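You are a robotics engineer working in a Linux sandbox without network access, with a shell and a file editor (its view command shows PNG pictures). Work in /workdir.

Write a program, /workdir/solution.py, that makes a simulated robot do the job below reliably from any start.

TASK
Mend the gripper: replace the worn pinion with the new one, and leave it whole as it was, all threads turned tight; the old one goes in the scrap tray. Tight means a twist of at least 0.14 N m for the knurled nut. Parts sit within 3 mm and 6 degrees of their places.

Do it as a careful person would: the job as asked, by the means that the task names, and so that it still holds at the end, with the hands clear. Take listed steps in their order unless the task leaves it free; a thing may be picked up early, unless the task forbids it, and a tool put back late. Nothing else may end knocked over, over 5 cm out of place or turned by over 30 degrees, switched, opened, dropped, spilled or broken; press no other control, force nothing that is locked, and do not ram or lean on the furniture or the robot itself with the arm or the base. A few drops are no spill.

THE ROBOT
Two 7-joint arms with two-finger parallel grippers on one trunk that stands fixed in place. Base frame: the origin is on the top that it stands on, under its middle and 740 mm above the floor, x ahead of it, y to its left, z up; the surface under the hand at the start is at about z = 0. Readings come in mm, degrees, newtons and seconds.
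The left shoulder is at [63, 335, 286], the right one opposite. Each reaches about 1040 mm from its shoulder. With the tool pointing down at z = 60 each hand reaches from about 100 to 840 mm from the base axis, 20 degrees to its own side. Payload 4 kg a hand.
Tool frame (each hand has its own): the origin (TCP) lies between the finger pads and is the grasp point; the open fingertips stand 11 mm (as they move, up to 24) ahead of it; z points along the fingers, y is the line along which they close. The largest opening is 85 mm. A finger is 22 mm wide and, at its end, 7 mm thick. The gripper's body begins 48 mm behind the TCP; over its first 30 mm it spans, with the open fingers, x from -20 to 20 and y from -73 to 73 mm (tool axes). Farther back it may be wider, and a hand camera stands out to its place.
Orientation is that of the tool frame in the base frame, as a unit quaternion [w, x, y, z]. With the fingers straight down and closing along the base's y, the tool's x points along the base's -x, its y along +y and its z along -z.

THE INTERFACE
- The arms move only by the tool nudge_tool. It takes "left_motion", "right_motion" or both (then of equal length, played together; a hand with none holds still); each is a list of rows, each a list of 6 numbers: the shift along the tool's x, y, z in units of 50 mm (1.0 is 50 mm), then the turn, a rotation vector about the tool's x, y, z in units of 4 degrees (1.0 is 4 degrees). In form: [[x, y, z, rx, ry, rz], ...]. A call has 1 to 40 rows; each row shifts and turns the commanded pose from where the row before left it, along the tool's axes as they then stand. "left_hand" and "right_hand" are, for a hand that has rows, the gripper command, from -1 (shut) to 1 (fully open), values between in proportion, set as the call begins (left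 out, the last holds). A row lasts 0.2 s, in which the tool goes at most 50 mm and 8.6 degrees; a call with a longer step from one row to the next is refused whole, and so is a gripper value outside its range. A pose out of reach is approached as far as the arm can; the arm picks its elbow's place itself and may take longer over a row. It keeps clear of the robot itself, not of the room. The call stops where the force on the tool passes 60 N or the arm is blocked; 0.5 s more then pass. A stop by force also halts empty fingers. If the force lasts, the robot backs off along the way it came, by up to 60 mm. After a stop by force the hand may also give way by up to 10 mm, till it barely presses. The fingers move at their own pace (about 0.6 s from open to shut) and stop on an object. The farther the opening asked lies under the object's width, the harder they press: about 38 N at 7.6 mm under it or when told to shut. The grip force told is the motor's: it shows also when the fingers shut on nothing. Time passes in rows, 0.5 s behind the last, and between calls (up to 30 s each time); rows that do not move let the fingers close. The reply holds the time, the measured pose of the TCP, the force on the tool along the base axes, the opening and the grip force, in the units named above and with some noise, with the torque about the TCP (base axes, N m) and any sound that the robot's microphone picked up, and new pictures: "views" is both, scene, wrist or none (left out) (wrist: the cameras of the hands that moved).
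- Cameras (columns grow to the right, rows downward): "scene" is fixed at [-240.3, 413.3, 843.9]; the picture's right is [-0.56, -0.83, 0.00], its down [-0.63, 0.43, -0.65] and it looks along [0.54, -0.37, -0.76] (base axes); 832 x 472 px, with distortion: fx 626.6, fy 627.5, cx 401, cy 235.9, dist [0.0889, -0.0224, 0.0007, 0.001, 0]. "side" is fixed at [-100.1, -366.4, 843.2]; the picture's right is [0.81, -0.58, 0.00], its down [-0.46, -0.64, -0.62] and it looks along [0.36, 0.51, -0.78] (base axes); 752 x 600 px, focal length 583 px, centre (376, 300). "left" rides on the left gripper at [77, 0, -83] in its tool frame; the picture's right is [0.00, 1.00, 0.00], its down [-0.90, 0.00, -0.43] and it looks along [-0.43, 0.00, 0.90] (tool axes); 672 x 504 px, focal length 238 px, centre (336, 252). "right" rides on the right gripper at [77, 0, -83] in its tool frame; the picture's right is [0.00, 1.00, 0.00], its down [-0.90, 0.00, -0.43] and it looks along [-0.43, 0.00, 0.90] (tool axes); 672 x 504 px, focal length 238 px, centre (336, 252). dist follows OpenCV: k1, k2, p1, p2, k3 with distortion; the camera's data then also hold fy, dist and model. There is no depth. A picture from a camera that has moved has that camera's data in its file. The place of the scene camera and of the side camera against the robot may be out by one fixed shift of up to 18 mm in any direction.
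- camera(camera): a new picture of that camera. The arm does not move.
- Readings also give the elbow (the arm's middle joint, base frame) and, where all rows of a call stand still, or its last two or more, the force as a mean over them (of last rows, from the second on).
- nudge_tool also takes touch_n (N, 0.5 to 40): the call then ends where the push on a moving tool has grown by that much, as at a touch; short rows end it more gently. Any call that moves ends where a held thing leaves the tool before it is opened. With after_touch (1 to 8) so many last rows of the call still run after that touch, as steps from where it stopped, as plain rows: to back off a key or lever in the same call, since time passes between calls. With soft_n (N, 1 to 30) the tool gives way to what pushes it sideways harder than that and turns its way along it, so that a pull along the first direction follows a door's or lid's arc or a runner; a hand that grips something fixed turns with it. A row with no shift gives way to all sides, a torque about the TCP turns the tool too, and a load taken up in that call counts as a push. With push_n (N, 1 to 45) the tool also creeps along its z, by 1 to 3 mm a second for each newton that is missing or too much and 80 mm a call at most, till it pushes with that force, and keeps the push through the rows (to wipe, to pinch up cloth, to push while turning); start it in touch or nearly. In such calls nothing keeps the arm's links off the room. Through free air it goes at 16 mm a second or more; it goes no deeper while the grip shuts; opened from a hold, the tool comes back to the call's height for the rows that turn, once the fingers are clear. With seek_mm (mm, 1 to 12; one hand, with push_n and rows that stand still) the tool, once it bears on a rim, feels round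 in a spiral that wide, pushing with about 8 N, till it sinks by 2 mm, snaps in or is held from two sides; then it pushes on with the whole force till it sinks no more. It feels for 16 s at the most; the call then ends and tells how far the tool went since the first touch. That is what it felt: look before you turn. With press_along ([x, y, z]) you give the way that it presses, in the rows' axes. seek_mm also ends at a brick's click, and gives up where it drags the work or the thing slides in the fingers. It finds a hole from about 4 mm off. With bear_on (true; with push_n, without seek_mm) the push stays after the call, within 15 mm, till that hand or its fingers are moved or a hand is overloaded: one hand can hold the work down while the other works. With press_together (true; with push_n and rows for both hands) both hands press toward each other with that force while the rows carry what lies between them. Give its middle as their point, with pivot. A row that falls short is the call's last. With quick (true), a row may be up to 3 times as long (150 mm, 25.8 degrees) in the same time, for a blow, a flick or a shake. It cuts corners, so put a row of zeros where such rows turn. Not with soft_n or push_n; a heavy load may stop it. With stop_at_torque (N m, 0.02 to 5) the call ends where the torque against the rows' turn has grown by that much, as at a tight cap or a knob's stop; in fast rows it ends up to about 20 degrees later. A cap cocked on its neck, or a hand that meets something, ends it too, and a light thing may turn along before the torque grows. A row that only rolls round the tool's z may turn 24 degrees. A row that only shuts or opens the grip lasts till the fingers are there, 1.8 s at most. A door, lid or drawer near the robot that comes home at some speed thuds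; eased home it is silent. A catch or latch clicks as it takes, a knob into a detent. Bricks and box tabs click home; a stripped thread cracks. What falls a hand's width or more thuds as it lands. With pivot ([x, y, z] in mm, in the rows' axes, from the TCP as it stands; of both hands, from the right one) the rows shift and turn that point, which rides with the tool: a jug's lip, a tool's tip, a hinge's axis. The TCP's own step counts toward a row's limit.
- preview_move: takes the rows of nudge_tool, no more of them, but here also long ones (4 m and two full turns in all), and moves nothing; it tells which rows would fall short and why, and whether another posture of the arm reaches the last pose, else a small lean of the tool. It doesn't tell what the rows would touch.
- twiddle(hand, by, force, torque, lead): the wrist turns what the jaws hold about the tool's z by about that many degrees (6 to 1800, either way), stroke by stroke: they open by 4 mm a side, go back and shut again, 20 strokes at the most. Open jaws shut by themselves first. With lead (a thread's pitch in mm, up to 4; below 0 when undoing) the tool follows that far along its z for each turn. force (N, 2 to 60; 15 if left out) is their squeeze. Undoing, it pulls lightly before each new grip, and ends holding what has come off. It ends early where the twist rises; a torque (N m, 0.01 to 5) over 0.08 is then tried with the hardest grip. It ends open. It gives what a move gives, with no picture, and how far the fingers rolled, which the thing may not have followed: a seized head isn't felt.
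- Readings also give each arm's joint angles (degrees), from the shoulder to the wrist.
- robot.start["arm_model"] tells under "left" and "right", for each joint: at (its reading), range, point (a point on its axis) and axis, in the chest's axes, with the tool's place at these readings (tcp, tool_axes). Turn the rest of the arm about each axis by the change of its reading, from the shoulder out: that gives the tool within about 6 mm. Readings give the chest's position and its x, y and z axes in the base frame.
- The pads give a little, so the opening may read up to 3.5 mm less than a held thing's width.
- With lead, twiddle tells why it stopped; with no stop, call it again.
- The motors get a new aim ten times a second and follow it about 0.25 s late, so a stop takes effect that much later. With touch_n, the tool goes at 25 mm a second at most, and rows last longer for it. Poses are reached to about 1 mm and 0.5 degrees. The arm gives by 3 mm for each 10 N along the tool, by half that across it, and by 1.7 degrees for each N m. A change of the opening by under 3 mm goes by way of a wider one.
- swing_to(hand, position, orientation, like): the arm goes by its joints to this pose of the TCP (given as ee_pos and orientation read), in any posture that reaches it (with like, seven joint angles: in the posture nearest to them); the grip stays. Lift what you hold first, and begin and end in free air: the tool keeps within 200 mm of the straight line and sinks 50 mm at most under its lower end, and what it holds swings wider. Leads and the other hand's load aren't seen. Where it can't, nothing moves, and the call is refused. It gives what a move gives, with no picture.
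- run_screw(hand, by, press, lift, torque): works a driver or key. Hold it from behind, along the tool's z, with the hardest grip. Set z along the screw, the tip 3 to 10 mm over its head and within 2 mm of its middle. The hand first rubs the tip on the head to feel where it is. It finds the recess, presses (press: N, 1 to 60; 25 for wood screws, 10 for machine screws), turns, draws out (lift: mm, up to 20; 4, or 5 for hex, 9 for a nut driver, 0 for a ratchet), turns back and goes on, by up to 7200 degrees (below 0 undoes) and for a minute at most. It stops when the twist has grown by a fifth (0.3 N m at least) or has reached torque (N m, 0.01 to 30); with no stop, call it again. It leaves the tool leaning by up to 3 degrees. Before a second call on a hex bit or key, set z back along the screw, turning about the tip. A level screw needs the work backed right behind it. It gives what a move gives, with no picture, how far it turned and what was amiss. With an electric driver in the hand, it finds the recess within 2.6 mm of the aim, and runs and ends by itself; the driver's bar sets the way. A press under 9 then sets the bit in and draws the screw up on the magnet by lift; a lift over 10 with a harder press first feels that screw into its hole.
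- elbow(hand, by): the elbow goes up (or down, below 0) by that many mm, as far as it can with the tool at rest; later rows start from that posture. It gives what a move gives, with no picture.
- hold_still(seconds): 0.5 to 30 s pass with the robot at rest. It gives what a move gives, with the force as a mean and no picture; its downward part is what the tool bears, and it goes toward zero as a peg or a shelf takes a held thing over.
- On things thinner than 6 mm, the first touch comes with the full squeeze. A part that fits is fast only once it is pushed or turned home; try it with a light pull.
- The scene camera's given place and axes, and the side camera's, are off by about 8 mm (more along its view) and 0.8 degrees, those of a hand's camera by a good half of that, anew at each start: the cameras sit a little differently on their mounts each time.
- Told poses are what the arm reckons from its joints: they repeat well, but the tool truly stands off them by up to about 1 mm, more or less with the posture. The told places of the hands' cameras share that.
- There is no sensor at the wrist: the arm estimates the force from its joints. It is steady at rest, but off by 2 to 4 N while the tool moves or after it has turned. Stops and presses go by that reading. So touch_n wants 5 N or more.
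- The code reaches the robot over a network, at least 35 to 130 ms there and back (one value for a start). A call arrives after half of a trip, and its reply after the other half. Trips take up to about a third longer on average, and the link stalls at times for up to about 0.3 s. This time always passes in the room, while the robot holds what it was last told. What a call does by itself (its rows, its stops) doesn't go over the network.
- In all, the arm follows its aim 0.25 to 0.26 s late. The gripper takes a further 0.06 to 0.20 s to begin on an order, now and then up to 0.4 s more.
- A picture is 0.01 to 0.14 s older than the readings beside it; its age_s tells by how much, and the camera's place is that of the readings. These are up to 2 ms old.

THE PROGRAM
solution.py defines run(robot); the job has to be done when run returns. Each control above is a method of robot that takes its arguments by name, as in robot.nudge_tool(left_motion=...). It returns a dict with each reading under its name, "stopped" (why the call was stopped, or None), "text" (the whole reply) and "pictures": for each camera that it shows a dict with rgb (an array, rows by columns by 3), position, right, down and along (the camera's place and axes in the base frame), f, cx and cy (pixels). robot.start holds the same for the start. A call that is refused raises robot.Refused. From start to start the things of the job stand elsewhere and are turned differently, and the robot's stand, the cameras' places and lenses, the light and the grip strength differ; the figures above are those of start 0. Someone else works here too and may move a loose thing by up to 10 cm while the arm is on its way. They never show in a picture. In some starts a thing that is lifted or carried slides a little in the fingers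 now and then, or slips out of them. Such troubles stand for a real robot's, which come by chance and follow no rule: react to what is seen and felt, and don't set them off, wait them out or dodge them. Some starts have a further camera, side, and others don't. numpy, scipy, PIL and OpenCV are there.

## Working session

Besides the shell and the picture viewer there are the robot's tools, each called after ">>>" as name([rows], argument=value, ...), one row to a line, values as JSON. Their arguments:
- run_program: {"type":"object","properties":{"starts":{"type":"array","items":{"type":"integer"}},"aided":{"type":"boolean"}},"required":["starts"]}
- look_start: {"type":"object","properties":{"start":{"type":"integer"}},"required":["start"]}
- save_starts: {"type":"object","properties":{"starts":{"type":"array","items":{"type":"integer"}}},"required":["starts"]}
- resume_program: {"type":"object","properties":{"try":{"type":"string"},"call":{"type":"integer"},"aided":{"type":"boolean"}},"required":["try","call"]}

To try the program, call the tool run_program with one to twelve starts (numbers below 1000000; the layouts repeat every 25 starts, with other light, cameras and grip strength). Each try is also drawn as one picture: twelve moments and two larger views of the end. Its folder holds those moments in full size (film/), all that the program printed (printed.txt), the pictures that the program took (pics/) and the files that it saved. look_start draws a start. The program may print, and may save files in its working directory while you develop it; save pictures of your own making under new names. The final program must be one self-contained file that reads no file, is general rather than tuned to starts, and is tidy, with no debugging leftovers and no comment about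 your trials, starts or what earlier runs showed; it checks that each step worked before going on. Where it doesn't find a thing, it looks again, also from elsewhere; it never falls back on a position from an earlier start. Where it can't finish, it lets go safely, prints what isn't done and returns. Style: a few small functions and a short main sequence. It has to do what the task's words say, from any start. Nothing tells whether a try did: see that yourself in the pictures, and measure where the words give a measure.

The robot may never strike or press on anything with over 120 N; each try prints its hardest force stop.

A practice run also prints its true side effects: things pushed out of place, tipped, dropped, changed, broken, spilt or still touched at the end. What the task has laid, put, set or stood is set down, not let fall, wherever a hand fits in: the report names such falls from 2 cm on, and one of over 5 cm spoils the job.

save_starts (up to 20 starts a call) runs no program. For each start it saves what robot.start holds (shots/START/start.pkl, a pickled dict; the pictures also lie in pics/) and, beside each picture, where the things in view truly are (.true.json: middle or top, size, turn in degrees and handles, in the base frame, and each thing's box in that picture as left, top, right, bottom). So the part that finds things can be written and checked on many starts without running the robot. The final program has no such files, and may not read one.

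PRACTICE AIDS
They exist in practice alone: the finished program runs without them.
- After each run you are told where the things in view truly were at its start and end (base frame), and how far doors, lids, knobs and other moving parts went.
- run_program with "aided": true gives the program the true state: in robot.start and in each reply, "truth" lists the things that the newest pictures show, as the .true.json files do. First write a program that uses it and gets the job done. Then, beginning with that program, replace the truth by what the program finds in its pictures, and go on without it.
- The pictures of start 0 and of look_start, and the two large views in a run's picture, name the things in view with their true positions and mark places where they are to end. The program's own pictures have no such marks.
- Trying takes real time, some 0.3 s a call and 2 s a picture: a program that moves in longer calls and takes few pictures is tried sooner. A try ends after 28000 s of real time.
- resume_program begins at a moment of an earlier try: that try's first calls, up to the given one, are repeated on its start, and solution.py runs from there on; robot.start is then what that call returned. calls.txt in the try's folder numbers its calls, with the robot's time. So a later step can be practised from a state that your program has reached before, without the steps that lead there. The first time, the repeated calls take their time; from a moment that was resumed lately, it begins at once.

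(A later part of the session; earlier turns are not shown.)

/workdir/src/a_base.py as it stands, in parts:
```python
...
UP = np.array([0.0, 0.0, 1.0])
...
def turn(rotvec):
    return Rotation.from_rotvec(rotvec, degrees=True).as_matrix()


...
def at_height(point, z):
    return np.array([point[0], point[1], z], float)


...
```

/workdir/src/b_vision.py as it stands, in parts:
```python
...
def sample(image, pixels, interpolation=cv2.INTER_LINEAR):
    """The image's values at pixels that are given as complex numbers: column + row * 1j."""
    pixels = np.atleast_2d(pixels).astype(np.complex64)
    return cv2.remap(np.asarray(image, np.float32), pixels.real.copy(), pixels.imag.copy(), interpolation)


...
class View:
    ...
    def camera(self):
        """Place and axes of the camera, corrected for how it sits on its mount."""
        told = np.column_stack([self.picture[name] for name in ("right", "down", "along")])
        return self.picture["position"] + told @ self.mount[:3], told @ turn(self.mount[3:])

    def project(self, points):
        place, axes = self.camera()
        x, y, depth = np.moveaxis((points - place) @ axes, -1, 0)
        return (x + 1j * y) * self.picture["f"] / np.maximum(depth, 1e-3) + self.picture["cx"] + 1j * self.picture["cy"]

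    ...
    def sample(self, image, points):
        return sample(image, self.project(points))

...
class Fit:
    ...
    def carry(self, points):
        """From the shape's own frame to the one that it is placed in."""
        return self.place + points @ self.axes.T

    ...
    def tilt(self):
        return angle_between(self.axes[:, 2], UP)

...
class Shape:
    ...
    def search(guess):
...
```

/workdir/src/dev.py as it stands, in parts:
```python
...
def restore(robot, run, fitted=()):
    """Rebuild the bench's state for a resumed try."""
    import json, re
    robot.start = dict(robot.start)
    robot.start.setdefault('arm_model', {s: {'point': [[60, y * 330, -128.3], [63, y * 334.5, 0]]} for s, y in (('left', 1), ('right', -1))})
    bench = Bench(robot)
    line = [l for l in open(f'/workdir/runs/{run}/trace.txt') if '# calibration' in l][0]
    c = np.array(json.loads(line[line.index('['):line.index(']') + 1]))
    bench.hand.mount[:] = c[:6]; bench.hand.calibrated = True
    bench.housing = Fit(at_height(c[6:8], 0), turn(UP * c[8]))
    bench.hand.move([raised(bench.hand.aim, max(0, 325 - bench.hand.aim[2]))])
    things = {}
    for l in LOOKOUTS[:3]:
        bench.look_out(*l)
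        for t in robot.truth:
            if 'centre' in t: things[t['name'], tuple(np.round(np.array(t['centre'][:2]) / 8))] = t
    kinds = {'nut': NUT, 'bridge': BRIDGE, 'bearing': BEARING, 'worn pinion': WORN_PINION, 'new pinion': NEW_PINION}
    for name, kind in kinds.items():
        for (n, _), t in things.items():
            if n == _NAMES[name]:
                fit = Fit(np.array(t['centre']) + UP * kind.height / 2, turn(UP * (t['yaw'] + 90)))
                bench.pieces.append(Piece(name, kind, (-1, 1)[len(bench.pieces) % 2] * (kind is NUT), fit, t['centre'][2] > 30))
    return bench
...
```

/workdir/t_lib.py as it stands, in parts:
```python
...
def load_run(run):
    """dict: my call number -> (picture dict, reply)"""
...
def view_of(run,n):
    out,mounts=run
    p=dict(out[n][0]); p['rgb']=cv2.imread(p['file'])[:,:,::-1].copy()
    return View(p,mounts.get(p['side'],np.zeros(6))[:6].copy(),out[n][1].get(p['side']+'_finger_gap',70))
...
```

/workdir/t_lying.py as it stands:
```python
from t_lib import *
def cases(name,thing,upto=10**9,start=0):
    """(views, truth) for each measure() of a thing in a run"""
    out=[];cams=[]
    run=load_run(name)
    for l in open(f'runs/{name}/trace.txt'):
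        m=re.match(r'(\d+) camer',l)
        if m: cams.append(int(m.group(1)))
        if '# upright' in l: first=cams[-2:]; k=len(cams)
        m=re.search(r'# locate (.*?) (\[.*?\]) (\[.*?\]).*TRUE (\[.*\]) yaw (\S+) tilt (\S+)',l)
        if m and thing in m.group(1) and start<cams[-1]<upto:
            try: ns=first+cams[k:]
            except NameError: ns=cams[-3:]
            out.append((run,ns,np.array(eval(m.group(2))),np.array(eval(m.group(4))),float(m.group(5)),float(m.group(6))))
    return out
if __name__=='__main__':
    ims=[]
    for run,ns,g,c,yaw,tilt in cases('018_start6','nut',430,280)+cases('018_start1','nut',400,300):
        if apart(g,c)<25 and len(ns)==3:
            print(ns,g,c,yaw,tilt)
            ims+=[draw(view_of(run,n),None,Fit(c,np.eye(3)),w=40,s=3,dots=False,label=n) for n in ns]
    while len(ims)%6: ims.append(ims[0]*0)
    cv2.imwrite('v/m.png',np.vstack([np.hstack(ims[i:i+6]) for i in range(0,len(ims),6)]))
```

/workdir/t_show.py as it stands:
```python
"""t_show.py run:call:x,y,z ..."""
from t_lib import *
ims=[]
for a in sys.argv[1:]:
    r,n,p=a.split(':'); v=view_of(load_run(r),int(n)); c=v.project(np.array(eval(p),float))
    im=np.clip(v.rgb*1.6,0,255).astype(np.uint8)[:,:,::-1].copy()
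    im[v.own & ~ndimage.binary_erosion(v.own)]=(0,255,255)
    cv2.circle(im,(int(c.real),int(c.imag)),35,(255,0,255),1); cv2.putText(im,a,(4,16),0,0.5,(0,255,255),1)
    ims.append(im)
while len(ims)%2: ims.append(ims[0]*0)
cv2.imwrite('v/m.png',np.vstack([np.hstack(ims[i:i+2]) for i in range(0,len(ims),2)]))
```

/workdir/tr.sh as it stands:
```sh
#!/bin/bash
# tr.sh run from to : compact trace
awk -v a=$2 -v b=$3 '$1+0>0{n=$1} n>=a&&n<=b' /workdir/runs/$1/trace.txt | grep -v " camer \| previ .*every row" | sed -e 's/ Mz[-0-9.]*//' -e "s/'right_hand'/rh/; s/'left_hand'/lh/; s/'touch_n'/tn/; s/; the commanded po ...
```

```bash
cd /workdir && W=200 ./tr.sh 019_start17 155 185; echo; W=200 ./tr.sh 019_start18 194 228
```

```text
155 r6 {tn: 8} t317.1 [206.1,99.4,82.8] [-109.5,0.0,0.2] F[1.1,1.1,-1.2] g39.2/0.0
156 r1 {rh: -0.52} t318.1 [206.0,99.5,83.9] [-109.5,0.0,0.2] F[1.1,-0.2,-1.2] g29.7/29.6 <bearing bridge rel[0.5,-0.2,22.9] tilt0>
157 r6 {tn: 15} t319.9 [206.7,99.9,105.0] [-109.5,0.0,0.2] F[-2.0,1.0,1.4] g29.7/30.0 <bearing bridge rel[0.2,0.2,23.0] tilt0>
159 r15  t324.0 [332.2,-150.8,49.6] [-150.1,0.0,0.0] F[-1.4,1.1,2.6] g29.7/29.2 <bearing bridge rel[1.1,-0.3,22.6] tilt0>
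160 r2  t324.9 [333.8,-149.2,50.5] [-150.1,0.0,0.0] F[-0.6,1.0,-2.4] g29.7/30.0 <bearing bridge rel[0.3,-0.1,22.5] tilt0>
161 r13 {tn: 5} t326.6 [333.7,-148.8,43.1] [-150.0,0.0,0.0] F[-1.3,0.8,1.8] g29.7/29.7 STOP stopped in row 6 (right hand): the force on the tool changed by as much as was asked; the commanded pose now
   # set_down bridge [334.0, -150.0, 0.0] 11.2
   # MISHAP bridge something is in the way
163 r8  t329.2 [331.7,-251.5,49.9] [-165.1,-0.2,0.1] F[0.6,1.4,3.3] g29.7/29.9 <bearing bridge rel[0.5,-0.4,22.9] tilt0>
164 r12 {tn: 5} t332.0 [331.7,-251.3,32.0] [-164.9,-0.2,0.1] F[-1.7,0.0,-0.8] g29.7/29.9 STOP stopped in row 11 (right hand): the force on the tool changed by as much as was asked; the commanded pose 
   # set_down bridge [332.0, -252.0, 0.0] 0.1
165 r1 {rh: -0.07} t333.4 [332.1,-251.0,32.0] [-164.9,-0.2,0.1] F[-1.2,-1.1,-0.8] g40.0/0.0
166 r4  t334.8 [331.9,-250.9,76.9] [-164.9,-0.2,0.1] F[-0.5,-0.7,-3.2] g40.0/0.1
   # seen_at bridge [332.0, -252.0, 18.0] [0.29, 0.73, 0.0] 0.58 TRUE [332.0, -251.0, 9.0] yaw -130.0 tilt 0
169 r2 {rh: 0.65} t336.8 [332.2,-250.8,73.1] [-164.9,-0.2,0.1] F[-3.4,-1.4,-0.3] g70.0/0.2
172 r9 {rh: 0.65} t339.7 [332.6,-251.3,73.0] [-45.0,-0.1,0.0] F[-1.0,-2.6,0.2] g70.0/0.1
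   # upright bridge [332.25, -251.37, 17.99] 0.0 0.6
   # locate bridge [332.0, -252.0, 18.0] [332.25, -251.37, 17.99] -40.09 0.0 0.6 TRUE [332.0, -251.0, 9.0] yaw -130.0 tilt 0
175 r15 {rh: -0.27} t344.5 [206.9,101.3,89.2] [-109.4,-0.2,0.0] F[-2.3,0.3,-0.9] g31.2/0.0
176 r2  t345.6 [206.4,99.2,89.9] [-109.4,-0.2,0.0] F[-0.1,-0.6,-0.2] g31.2/0.2
177 r5 {tn: 8} t347.1 [206.4,99.6,72.3] [-109.3,-0.2,0.0] F[-2.7,0.1,0.9] g31.2/0.1
178 r1 {rh: -0.69} t348.7 [206.4,99.6,72.3] [-109.3,-0.2,0.0] F[-2.6,0.0,-0.5] g20.9/36.2
179 r4 {tn: 15} t350.0 [206.4,99.5,87.0] [-109.4,-0.2,0.0] F[0.4,-2.6,-1.6] g20.9/36.3
181 r11  t353.2 [278.1,228.3,42.7] [-104.8,0.2,-0.0] F[1.2,-2.2,-0.1] g20.9/36.5
182 r2  t354.2 [277.4,227.7,42.7] [-105.3,0.1,-0.1] F[2.0,-1.0,0.5] g20.9/36.6
183 r12 {tn: 5} t357.1 [277.2,227.0,24.3] [-105.3,0.1,0.1] F[-0.1,-1.4,0.2] g20.9/36.1 STOP stopped in row 11 (right hand): the force on the tool changed by as much as was asked; the commanded pose no
   # set_down bearing [278.0, 228.0, 0.0] 0.0
184 r1 {rh: -0.27} t358.6 [277.6,227.4,24.4] [-105.3,0.1,0.1] F[0.5,-1.4,0.1] g31.2/0.0
185 r4  t359.9 [277.9,227.7,69.7] [-105.3,0.1,0.1] F[-0.4,-1.7,-0.3] g31.2/0.0

   # seen_at bearing [126.0, 218.0, 7.0] [-0.38, 0.11, 0.0] 0.37 TRUE [126.0, 218.0, 4.0] yaw -85.0 tilt 0
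196 r23 {rh: 0.65} t390.6 [222.2,-99.1,325.3] [155.0,-0.2,0.2] F[0.5,-0.7,0.2] g70.1/0.1
   # tray [200.79, -171.1, 8.0] 8.33
199 r17 {rh: -0.42} t395.2 [164.7,86.6,82.9] [-98.8,-0.4,-0.2] F[-0.3,0.9,-0.5] g24.8/0.0
200 r2  t396.2 [164.9,85.0,83.2] [-98.8,0.2,-0.0] F[-0.3,-0.1,-0.7] g24.8/0.0
201 r6 {tn: 8} t398.0 [165.1,85.1,62.5] [-98.8,0.0,0.2] F[-0.5,0.0,2.0] g24.8/0.1
202 r1 {rh: -0.84} t399.2 [165.2,85.1,62.3] [-98.8,0.1,0.1] F[0.2,-0.9,1.5] g15.7/35.0 <worn pinion rel[-0.2,-0.2,25.3] tilt0>
203 r9 {tn: 15} t401.6 [165.3,85.3,99.1] [-98.8,0.1,0.1] F[0.6,0.0,-1.4] g15.7/35.2 <worn pinion rel[0.6,-0.4,25.1] tilt0>
205 r14  t404.0 [184.9,-13.9,113.4] [-107.7,-2.9,0.0] F[-0.3,2.0,-2.0] g6.1/0.1 STOP stopped in row 7 (right hand): the held thing left the tool
   # MISHAP worn pinion it slipped out of the fingers
206 r1 {rh: -0.39} t405.3 [185.4,-12.8,115.2] [-107.5,-2.4,-0.2] F[-0.5,1.5,-1.0] g25.9/0.1
207 r4  t406.7 [184.9,-12.4,160.4] [-107.5,-2.4,-0.2] F[0.0,1.2,-0.5] g25.9/0.1
209 r15 {rh: 0.65} t410.6 [220.2,-99.7,325.8] [155.3,-0.2,-0.3] F[0.8,0.2,0.1] g70.4/0.2
   # tray [201.01, -171.05, 8.0] 8.33
212 r15 {rh: 0.65} t415.4 [184.3,-12.8,78.1] [-104.5,0.1,-0.1] F[0.5,0.8,0.8] g70.4/0.1
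215 r11 {rh: 0.65} t418.9 [184.4,-12.7,78.4] [135.1,-0.2,-0.3] F[0.2,0.4,-0.3] g70.4/0.1
   # upright worn pinion [181.48, -2.9, 30.37] 0.0 0.09
   # locate worn pinion [184.79, -14.26, 22.0] [184.79, -14.26, 22.0] 17.31 0.0 None TRUE [146.0, 102.0, 44.0] yaw 90.0 tilt 89
218 r15 {rh: 0.65} t423.7 [249.9,29.5,327.4] [-117.5,0.4,-0.3] F[-0.7,1.1,0.2] g70.4/0.0
221 r13 {rh: 0.65} t427.6 [220.0,-100.6,325.8] [155.5,-0.3,-0.6] F[-0.1,1.1,-0.3] g70.4/0.1
224 r17 {rh: 0.65} t432.2 [199.7,130.1,326.9] [-106.5,-14.7,-0.2] F[1.4,2.4,-1.0] g70.4/0.1
227 r11 {rh: 0.65} t435.7 [300.3,-170.0,325.5] [-146.1,0.4,-0.2] F[0.2,1.3,0.5] g70.4/0.1
   # guess worn pinion [142.28, 90.34, 15.4] 141.0
```

```bash
cd /workdir && cat > slides.py <<'E'
"""slides.py RUNS: changes of gap or force in carries"""
import sys,re,numpy as np
for run in sys.argv[1:]:
    prev=None; out=[]; nc=0
    for l in open(f'runs/{run}/trace.txt'):
        m=re.search(r'^(\d+) (\w+) [rl](\d+) (\{[^}]*\})? ?t[\d.]+ .* g([\d.]+)/([\d.]+) ',l)
        if not m: continue
        t=re.search(r'<([a-z ]+) rel(\[[^]]*\]) tilt(\d+)>',l)
        e=dict(n=int(m[1]),rows=int(m[3]),opt=m[4] or '',g=float(m[5]),f=float(m[6]),name=t and t[1],rel=t and np.array(eval(t[2])),left='left the tool' in l)
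        if prev and prev['f']>5 and '_hand' not in e['opt'] and m[2]=='nudge' and prev['name'] and ('touch' in prev['opt'] or 'touch' in e['opt'] or e['rows']!=11):
            nc+=1
            if abs(e['g']-prev['g'])>0.3 or abs(e['f']-prev['f'])>2.5:
                d=(e['rel']-prev['rel']).round(1).tolist() if e['name'] else None
                out.append(f"{e['n']}:{prev['name'].split()[-1]} r{e['rows']} g{prev['g']}>{e['g']} f{prev['f']}>{e['f']} {d}{' SLIP' if e['left'] else ''}".replace(', ',','))
        prev=e
    print(run,nc,' | '.join(out))
E
python slides.py $(ls runs | grep "^01[789]") | cut -c1-700
```

```text
017_start0 51 236:pinion r11 g14.8>6.8 f27.5>0.1 None SLIP
017_start3 45 173:bridge r16 g29.6>29.1 f36.3>35.5 [-0.2,0.5,0.7]
017_start6 46 192:pinion r12 g15.7>15.2 f31.0>28.9 [-0.1,-0.5,0.4] | 312:bridge r14 g29.6>20.8 f43.1>0.2 None SLIP | 372:nut r6 g21.6>21.1 f43.5>42.8 [0.7,0.4,-0.1]
017_start9 40 233:bearing r12 g20.9>12.9 f32.5>0.0 None SLIP
018_start1 36 
018_start11 0 
018_start13 0 
018_start14 41 190:pinion r12 g15.6>14.8 f29.7>26.5 [0.6,0.5,-0.3] | 205:pinion r5 g15.6>7.2 f31.7>0.1 None
018_start15 42 
018_start16 47 54:pinion r13 g15.7>6.3 f26.3>0.0 None SLIP
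018_start2 41 190:pinion r12 g15.6>14.9 f29.0>42.6 [0.1,-0.4,0.2]
018_start5 42 149:nut r12 g22.0>21.7 f35.1>34.8 [0.6,-0.5,0.6]
018_start6 55 147:nut r19 g21.6>21.1 f43.1>41.9 [1.2,0.4,0.2] | 192:pinion r12 g15.7>14.7 f31.3>28.4 [0.3,0.3,-0.2]
019_start1 41 272:nut r6 g21.7>21.1 f33.2>32.6 [0.1,1.0,-0.3]
019_start11 51 345:nut r14 g21.1>15.2 f35.0>1.9 None SLIP
019_start13 46 159:bridge r17 g29.7>29.0 f35.2>34.6 [0.0,-0.5,1.3] | 188:pinion r13 g15.5>14.9 f38.5>35.2 [-0.3,-0.8,0.6]
019_start17 43 287:nut r6 g21.6>21.1 f36.0>36.6 [-0.7,0.4,-0.4]
019_start18 20 107:nut r23 g22.1>21.1 f38.9>38.0 [-1.0,0.0,0.4] | 161:nut r19 g22.1>21.6 f39.4>37.9 [0.1,-0.8,-0.3] | 174:bridge r25 g29.6>29.1 f39.4>39.3 [-0.2,-0.7,1.4] | 205:pinion r14 g15.7>6.1 f35.2>0.1 None SLIP
019_start19 41 326:nut r10 g21.5>21.1 f43.0>41.9 [-0.4,-0.2,0.1]
019_start20 47 192:pinion r12 g15.7>14.7 f35.4>33.1 [0.7,0.0,0.4]
019_start6 46 192:pinion r12 g15.7>14.7 f30.8>28.1 [0.2,-0.3,0.2]
019_start9 73 189:pinion r16 g15.6>14.8 f28.3>26.7 [0.4,-0.1,-0.3] | 269:bridge r12 g29.6>28.9 f26.3>32.0 [-0.4,0.4,4.1] | 281:bridge r31 g28.9>28.5 f32.0>31.8 [0.1,0.3,2.2] | 300:bridge r19 g29.6>29.3 f33.2>31.9 [0.4,-0.2,1.6] | 307:bridge r15 g29.3>28.5 f31.8>30.6 [-0.7,0.4,4.3] | 355:nut r7 g22.0>21.3 f32.1>31.1 [-0.7,0.5,-0.4] | 416:nut r6 g21.7>21.3 f32.3>31.8 [-1.4,0.6,-0.1]
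```

```bash
cd /workdir && cat t_fallen.py; cat mont.py | head -20; nproc; free -g | head -2; grep -c "# fallen" runs/01[789]*/trace.txt | grep -v ":0"; grep -n "camer" runs/019_start18/trace.txt | awk -F: '$1>305 && $1<336' | cut -c1-90
```

```text
from t_lying import *
import t_lib
def note(*a):
    if a[0]=='fallen': print('   ',np.round(a[1],1),'tilt %.0f'%angle_between(a[2],UP),'%.2f'%a[3],end='')
t_lib.note=note
name,thing,lo,hi=sys.argv[1],sys.argv[2],int(sys.argv[3]),int(sys.argv[4])
kind={'nut':NUT,'new pinion':NEW_PINION,'bearing':BEARING}[thing]
for run,ns,g,c,yaw,tilt in cases(name,thing,hi,lo):
    if len(ns)<3: continue
    views=[view_of(run,n) for n in ns]
    spots = at_height(g, 0) + np.mgrid[-30:31:2.5, -30:31:2.5, 3:70:2.5].reshape(3, -1).T
    blob=blob_among(spots,views[:2],kind.colours,kind.radius)
    print(ns,'TRUE' if apart(g,c)<40 else 'false',c,tilt,[int(v.shows(kind.colours,g)) for v in views],end='')
    t0=time.time()
    if blob is not None:
        f=fit_fallen(kind,views,blob,np.eye(3),0.3)
        if f: print(' -> err',np.round(f.carry(-UP*kind.height/2)-c,1),end='')
    print(' %.0fs'%(time.time()-t0),flush=True)
import sys,cv2,numpy as np
def mont(files,out,cols=3,scale=1.0,labels=None):
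    ims=[cv2.imread(f) if isinstance(f,str) else f for f in files]
    ims=[cv2.resize(i,None,fx=scale,fy=scale,interpolation=cv2.INTER_AREA if scale<1 else cv2.INTER_CUBIC) for i in ims]
    h=max(i.shape[0] for i in ims); w=max(i.shape[1] for i in ims)
    rows=(len(ims)+cols-1)//cols
    M=np.zeros((rows*h,cols*w,3),np.uint8)
    for k,i in enumerate(ims):
        i=i.copy()
        if labels is not None: cv2.putText(i,str(labels[k]),(4,18),0,0.6,(0,255,255),2)
        M[k//cols*h:k//cols*h+i.shape[0],k%cols*w:k%cols*w+i.shape[1]]=i
    cv2.imwrite(out,M)
2
               total        used        free      shared  buff/cache   available
Mem:               3           0           3           0           0           3
runs/019_start11/trace.txt:2
runs/019_start18/trace.txt:18
310:265 camer r0  
313:268 camer r0  
318:271 camer r0  
325:274 camer r0  
328:277 camer r0  
333:280 camer r0  
```

```bash
cd /workdir && cat t_lying.py; python t_show.py 019_start18:265:146,102,44 019_start18:268:146,102,44 019_start18:271:146,102,44 019_start18:226:146,102,44 2>&1 | tail -3
```

```text
from t_lib import *
def cases(name,thing,upto=10**9,start=0):
    """(views, truth) for each measure() of a thing in a run"""
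    out=[];cams=[]
    run=load_run(name)
    for l in open(f'runs/{name}/trace.txt'):
        m=re.match(r'(\d+) camer',l)
        if m: cams.append(int(m.group(1)))
        if '# upright' in l: first=cams[-2:]; k=len(cams)
        m=re.search(r'# locate (.*?) (\[.*?\]) (\[.*?\]).*TRUE (\[.*\]) yaw (\S+) tilt (\S+)',l)
        if m and thing in m.group(1) and start<cams[-1]<upto:
            try: ns=first+cams[k:]
            except NameError: ns=cams[-3:]
            out.append((run,ns,np.array(eval(m.group(2))),np.array(eval(m.group(4))),float(m.group(5)),float(m.group(6))))
    return out
if __name__=='__main__':
    ims=[]
    for run,ns,g,c,yaw,tilt in cases('018_start6','nut',430,280)+cases('018_start1','nut',400,300):
        if apart(g,c)<25 and len(ns)==3:
            print(ns,g,c,yaw,tilt)
            ims+=[draw(view_of(run,n),None,Fit(c,np.eye(3)),w=40,s=3,dots=False,label=n) for n in ns]
    while len(ims)%6: ims.append(ims[0]*0)
    cv2.imwrite('v/m.png',np.vstack([np.hstack(ims[i:i+6]) for i in range(0,len(ims),6)]))
    p=dict(out[n][0]); p['rgb']=cv2.imread(p['file'])[:,:,::-1].copy()
           ~~~^^^
KeyError: 226
```

```bash
cd /workdir && python t_show.py 019_start18:265:146,102,44 019_start18:268:146,102,44 019_start18:271:146,102,44 019_start18:219:146,102,44 2>&1 | tail -3
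```

```text
(no output)
```

View /workdir/v/m.png

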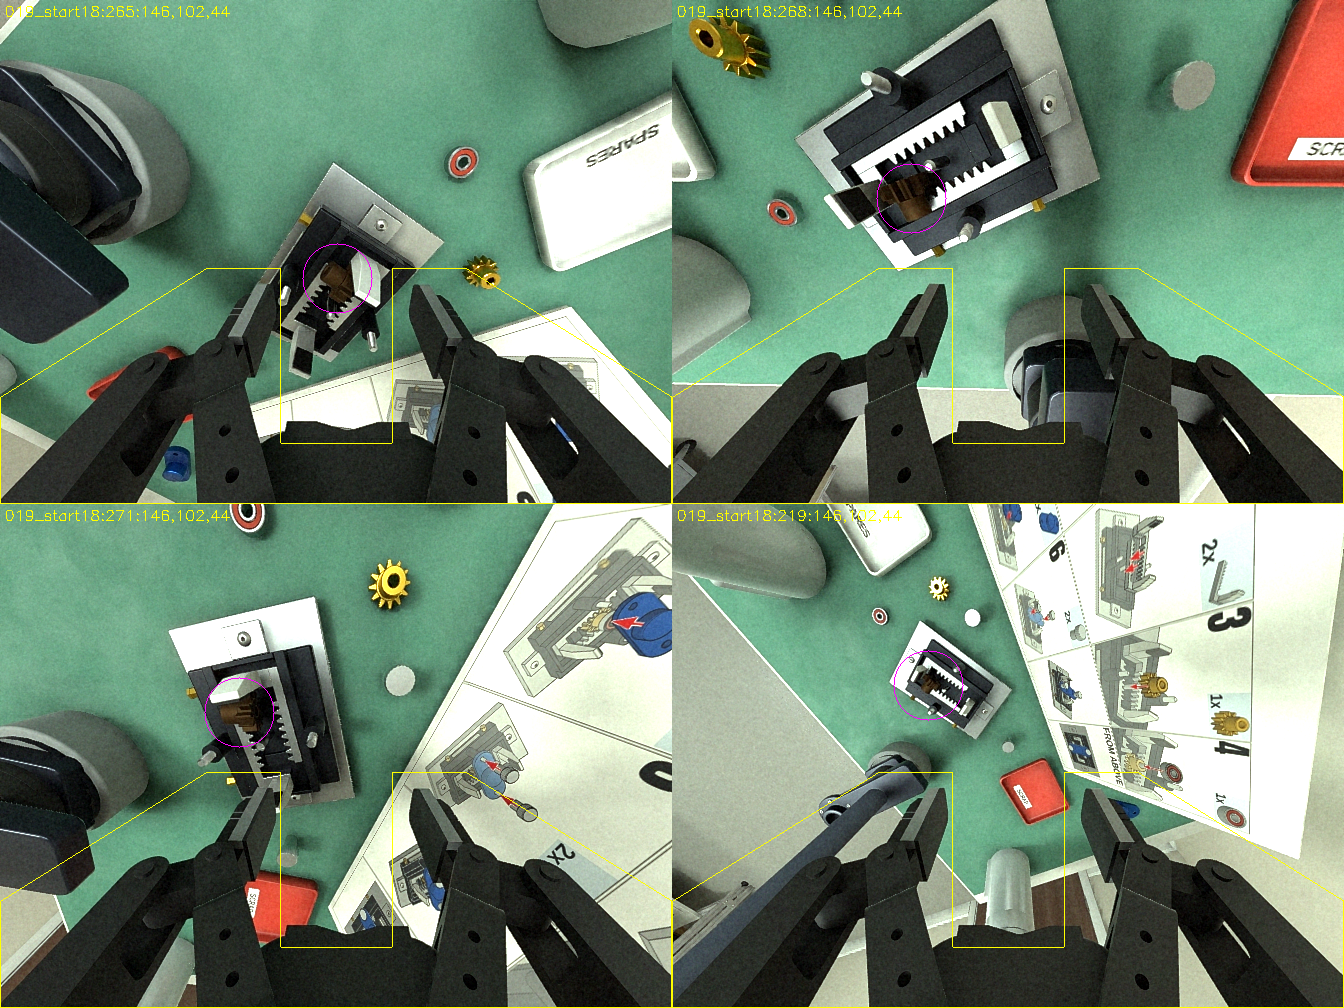

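```bash
cd /workdir && cat > t_ortho.py <<'E'
from t_lib import *
run=load_run('019_start18'); c=run[1]['right']
H=Fit(at_height(c[6:8],0),turn(UP*c[8]))
ns=[n for n in run[0] if n>255 and run[0][n][0]['side']=='right']
views=[view_of(run,n) for n in ns]
views=[v for v in views if np.linalg.norm(v.camera()[0]-H.place-[0,0,40])<220]
print(len(views))
s=4
X,Y=np.meshgrid(np.arange(-58,58,1/s),np.arange(85,-85,-1/s))
ims=[]
for z in map(float,sys.argv[1:]):
    P=H.carry(np.dstack([X,Y,X*0+z])); acc=[]
    for v in views:
        px=v.project(P); im=sample(v.rgb,px); ok=(sample(v.own,px)<0.5)&(px.real>0)&(px.real<671)&(px.imag>0)&(px.imag<503)
        acc.append(np.where(ok[...,None],im,np.nan))
    im=np.nan_to_num(np.nanmean(np.sqrt(np.array(acc).clip(0)/255),axis=0))
    im=np.clip(im*330-30,0,255).astype(np.uint8)[:,:,::-1].copy()
    for x in range(-50,51,10): cv2.line(im,((x+58)*s,0),((x+58)*s,10),(0,255,255),1); cv2.putText(im,str(x),((x+58)*s-10,22),0,0.35,(0,255,255),1)
    for y in range(-80,81,10): cv2.line(im,(0,(85-y)*s),(10,(85-y)*s),(0,255,255),1); cv2.putText(im,str(y),(12,(85-y)*s+4),0,0.35,(0,255,255),1)
    cv2.putText(im,f'z{z}',(200,50),0,0.7,(255,0,255),2); ims.append(im)
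cv2.imwrite('v/m.png',np.vstack([np.hstack(ims[i:i+3]) for i in range(0,len(ims),3)]))
E
python t_ortho.py 24 30 34 38 52 78 2>&1 | grep -v Warn
```

```text
17
```

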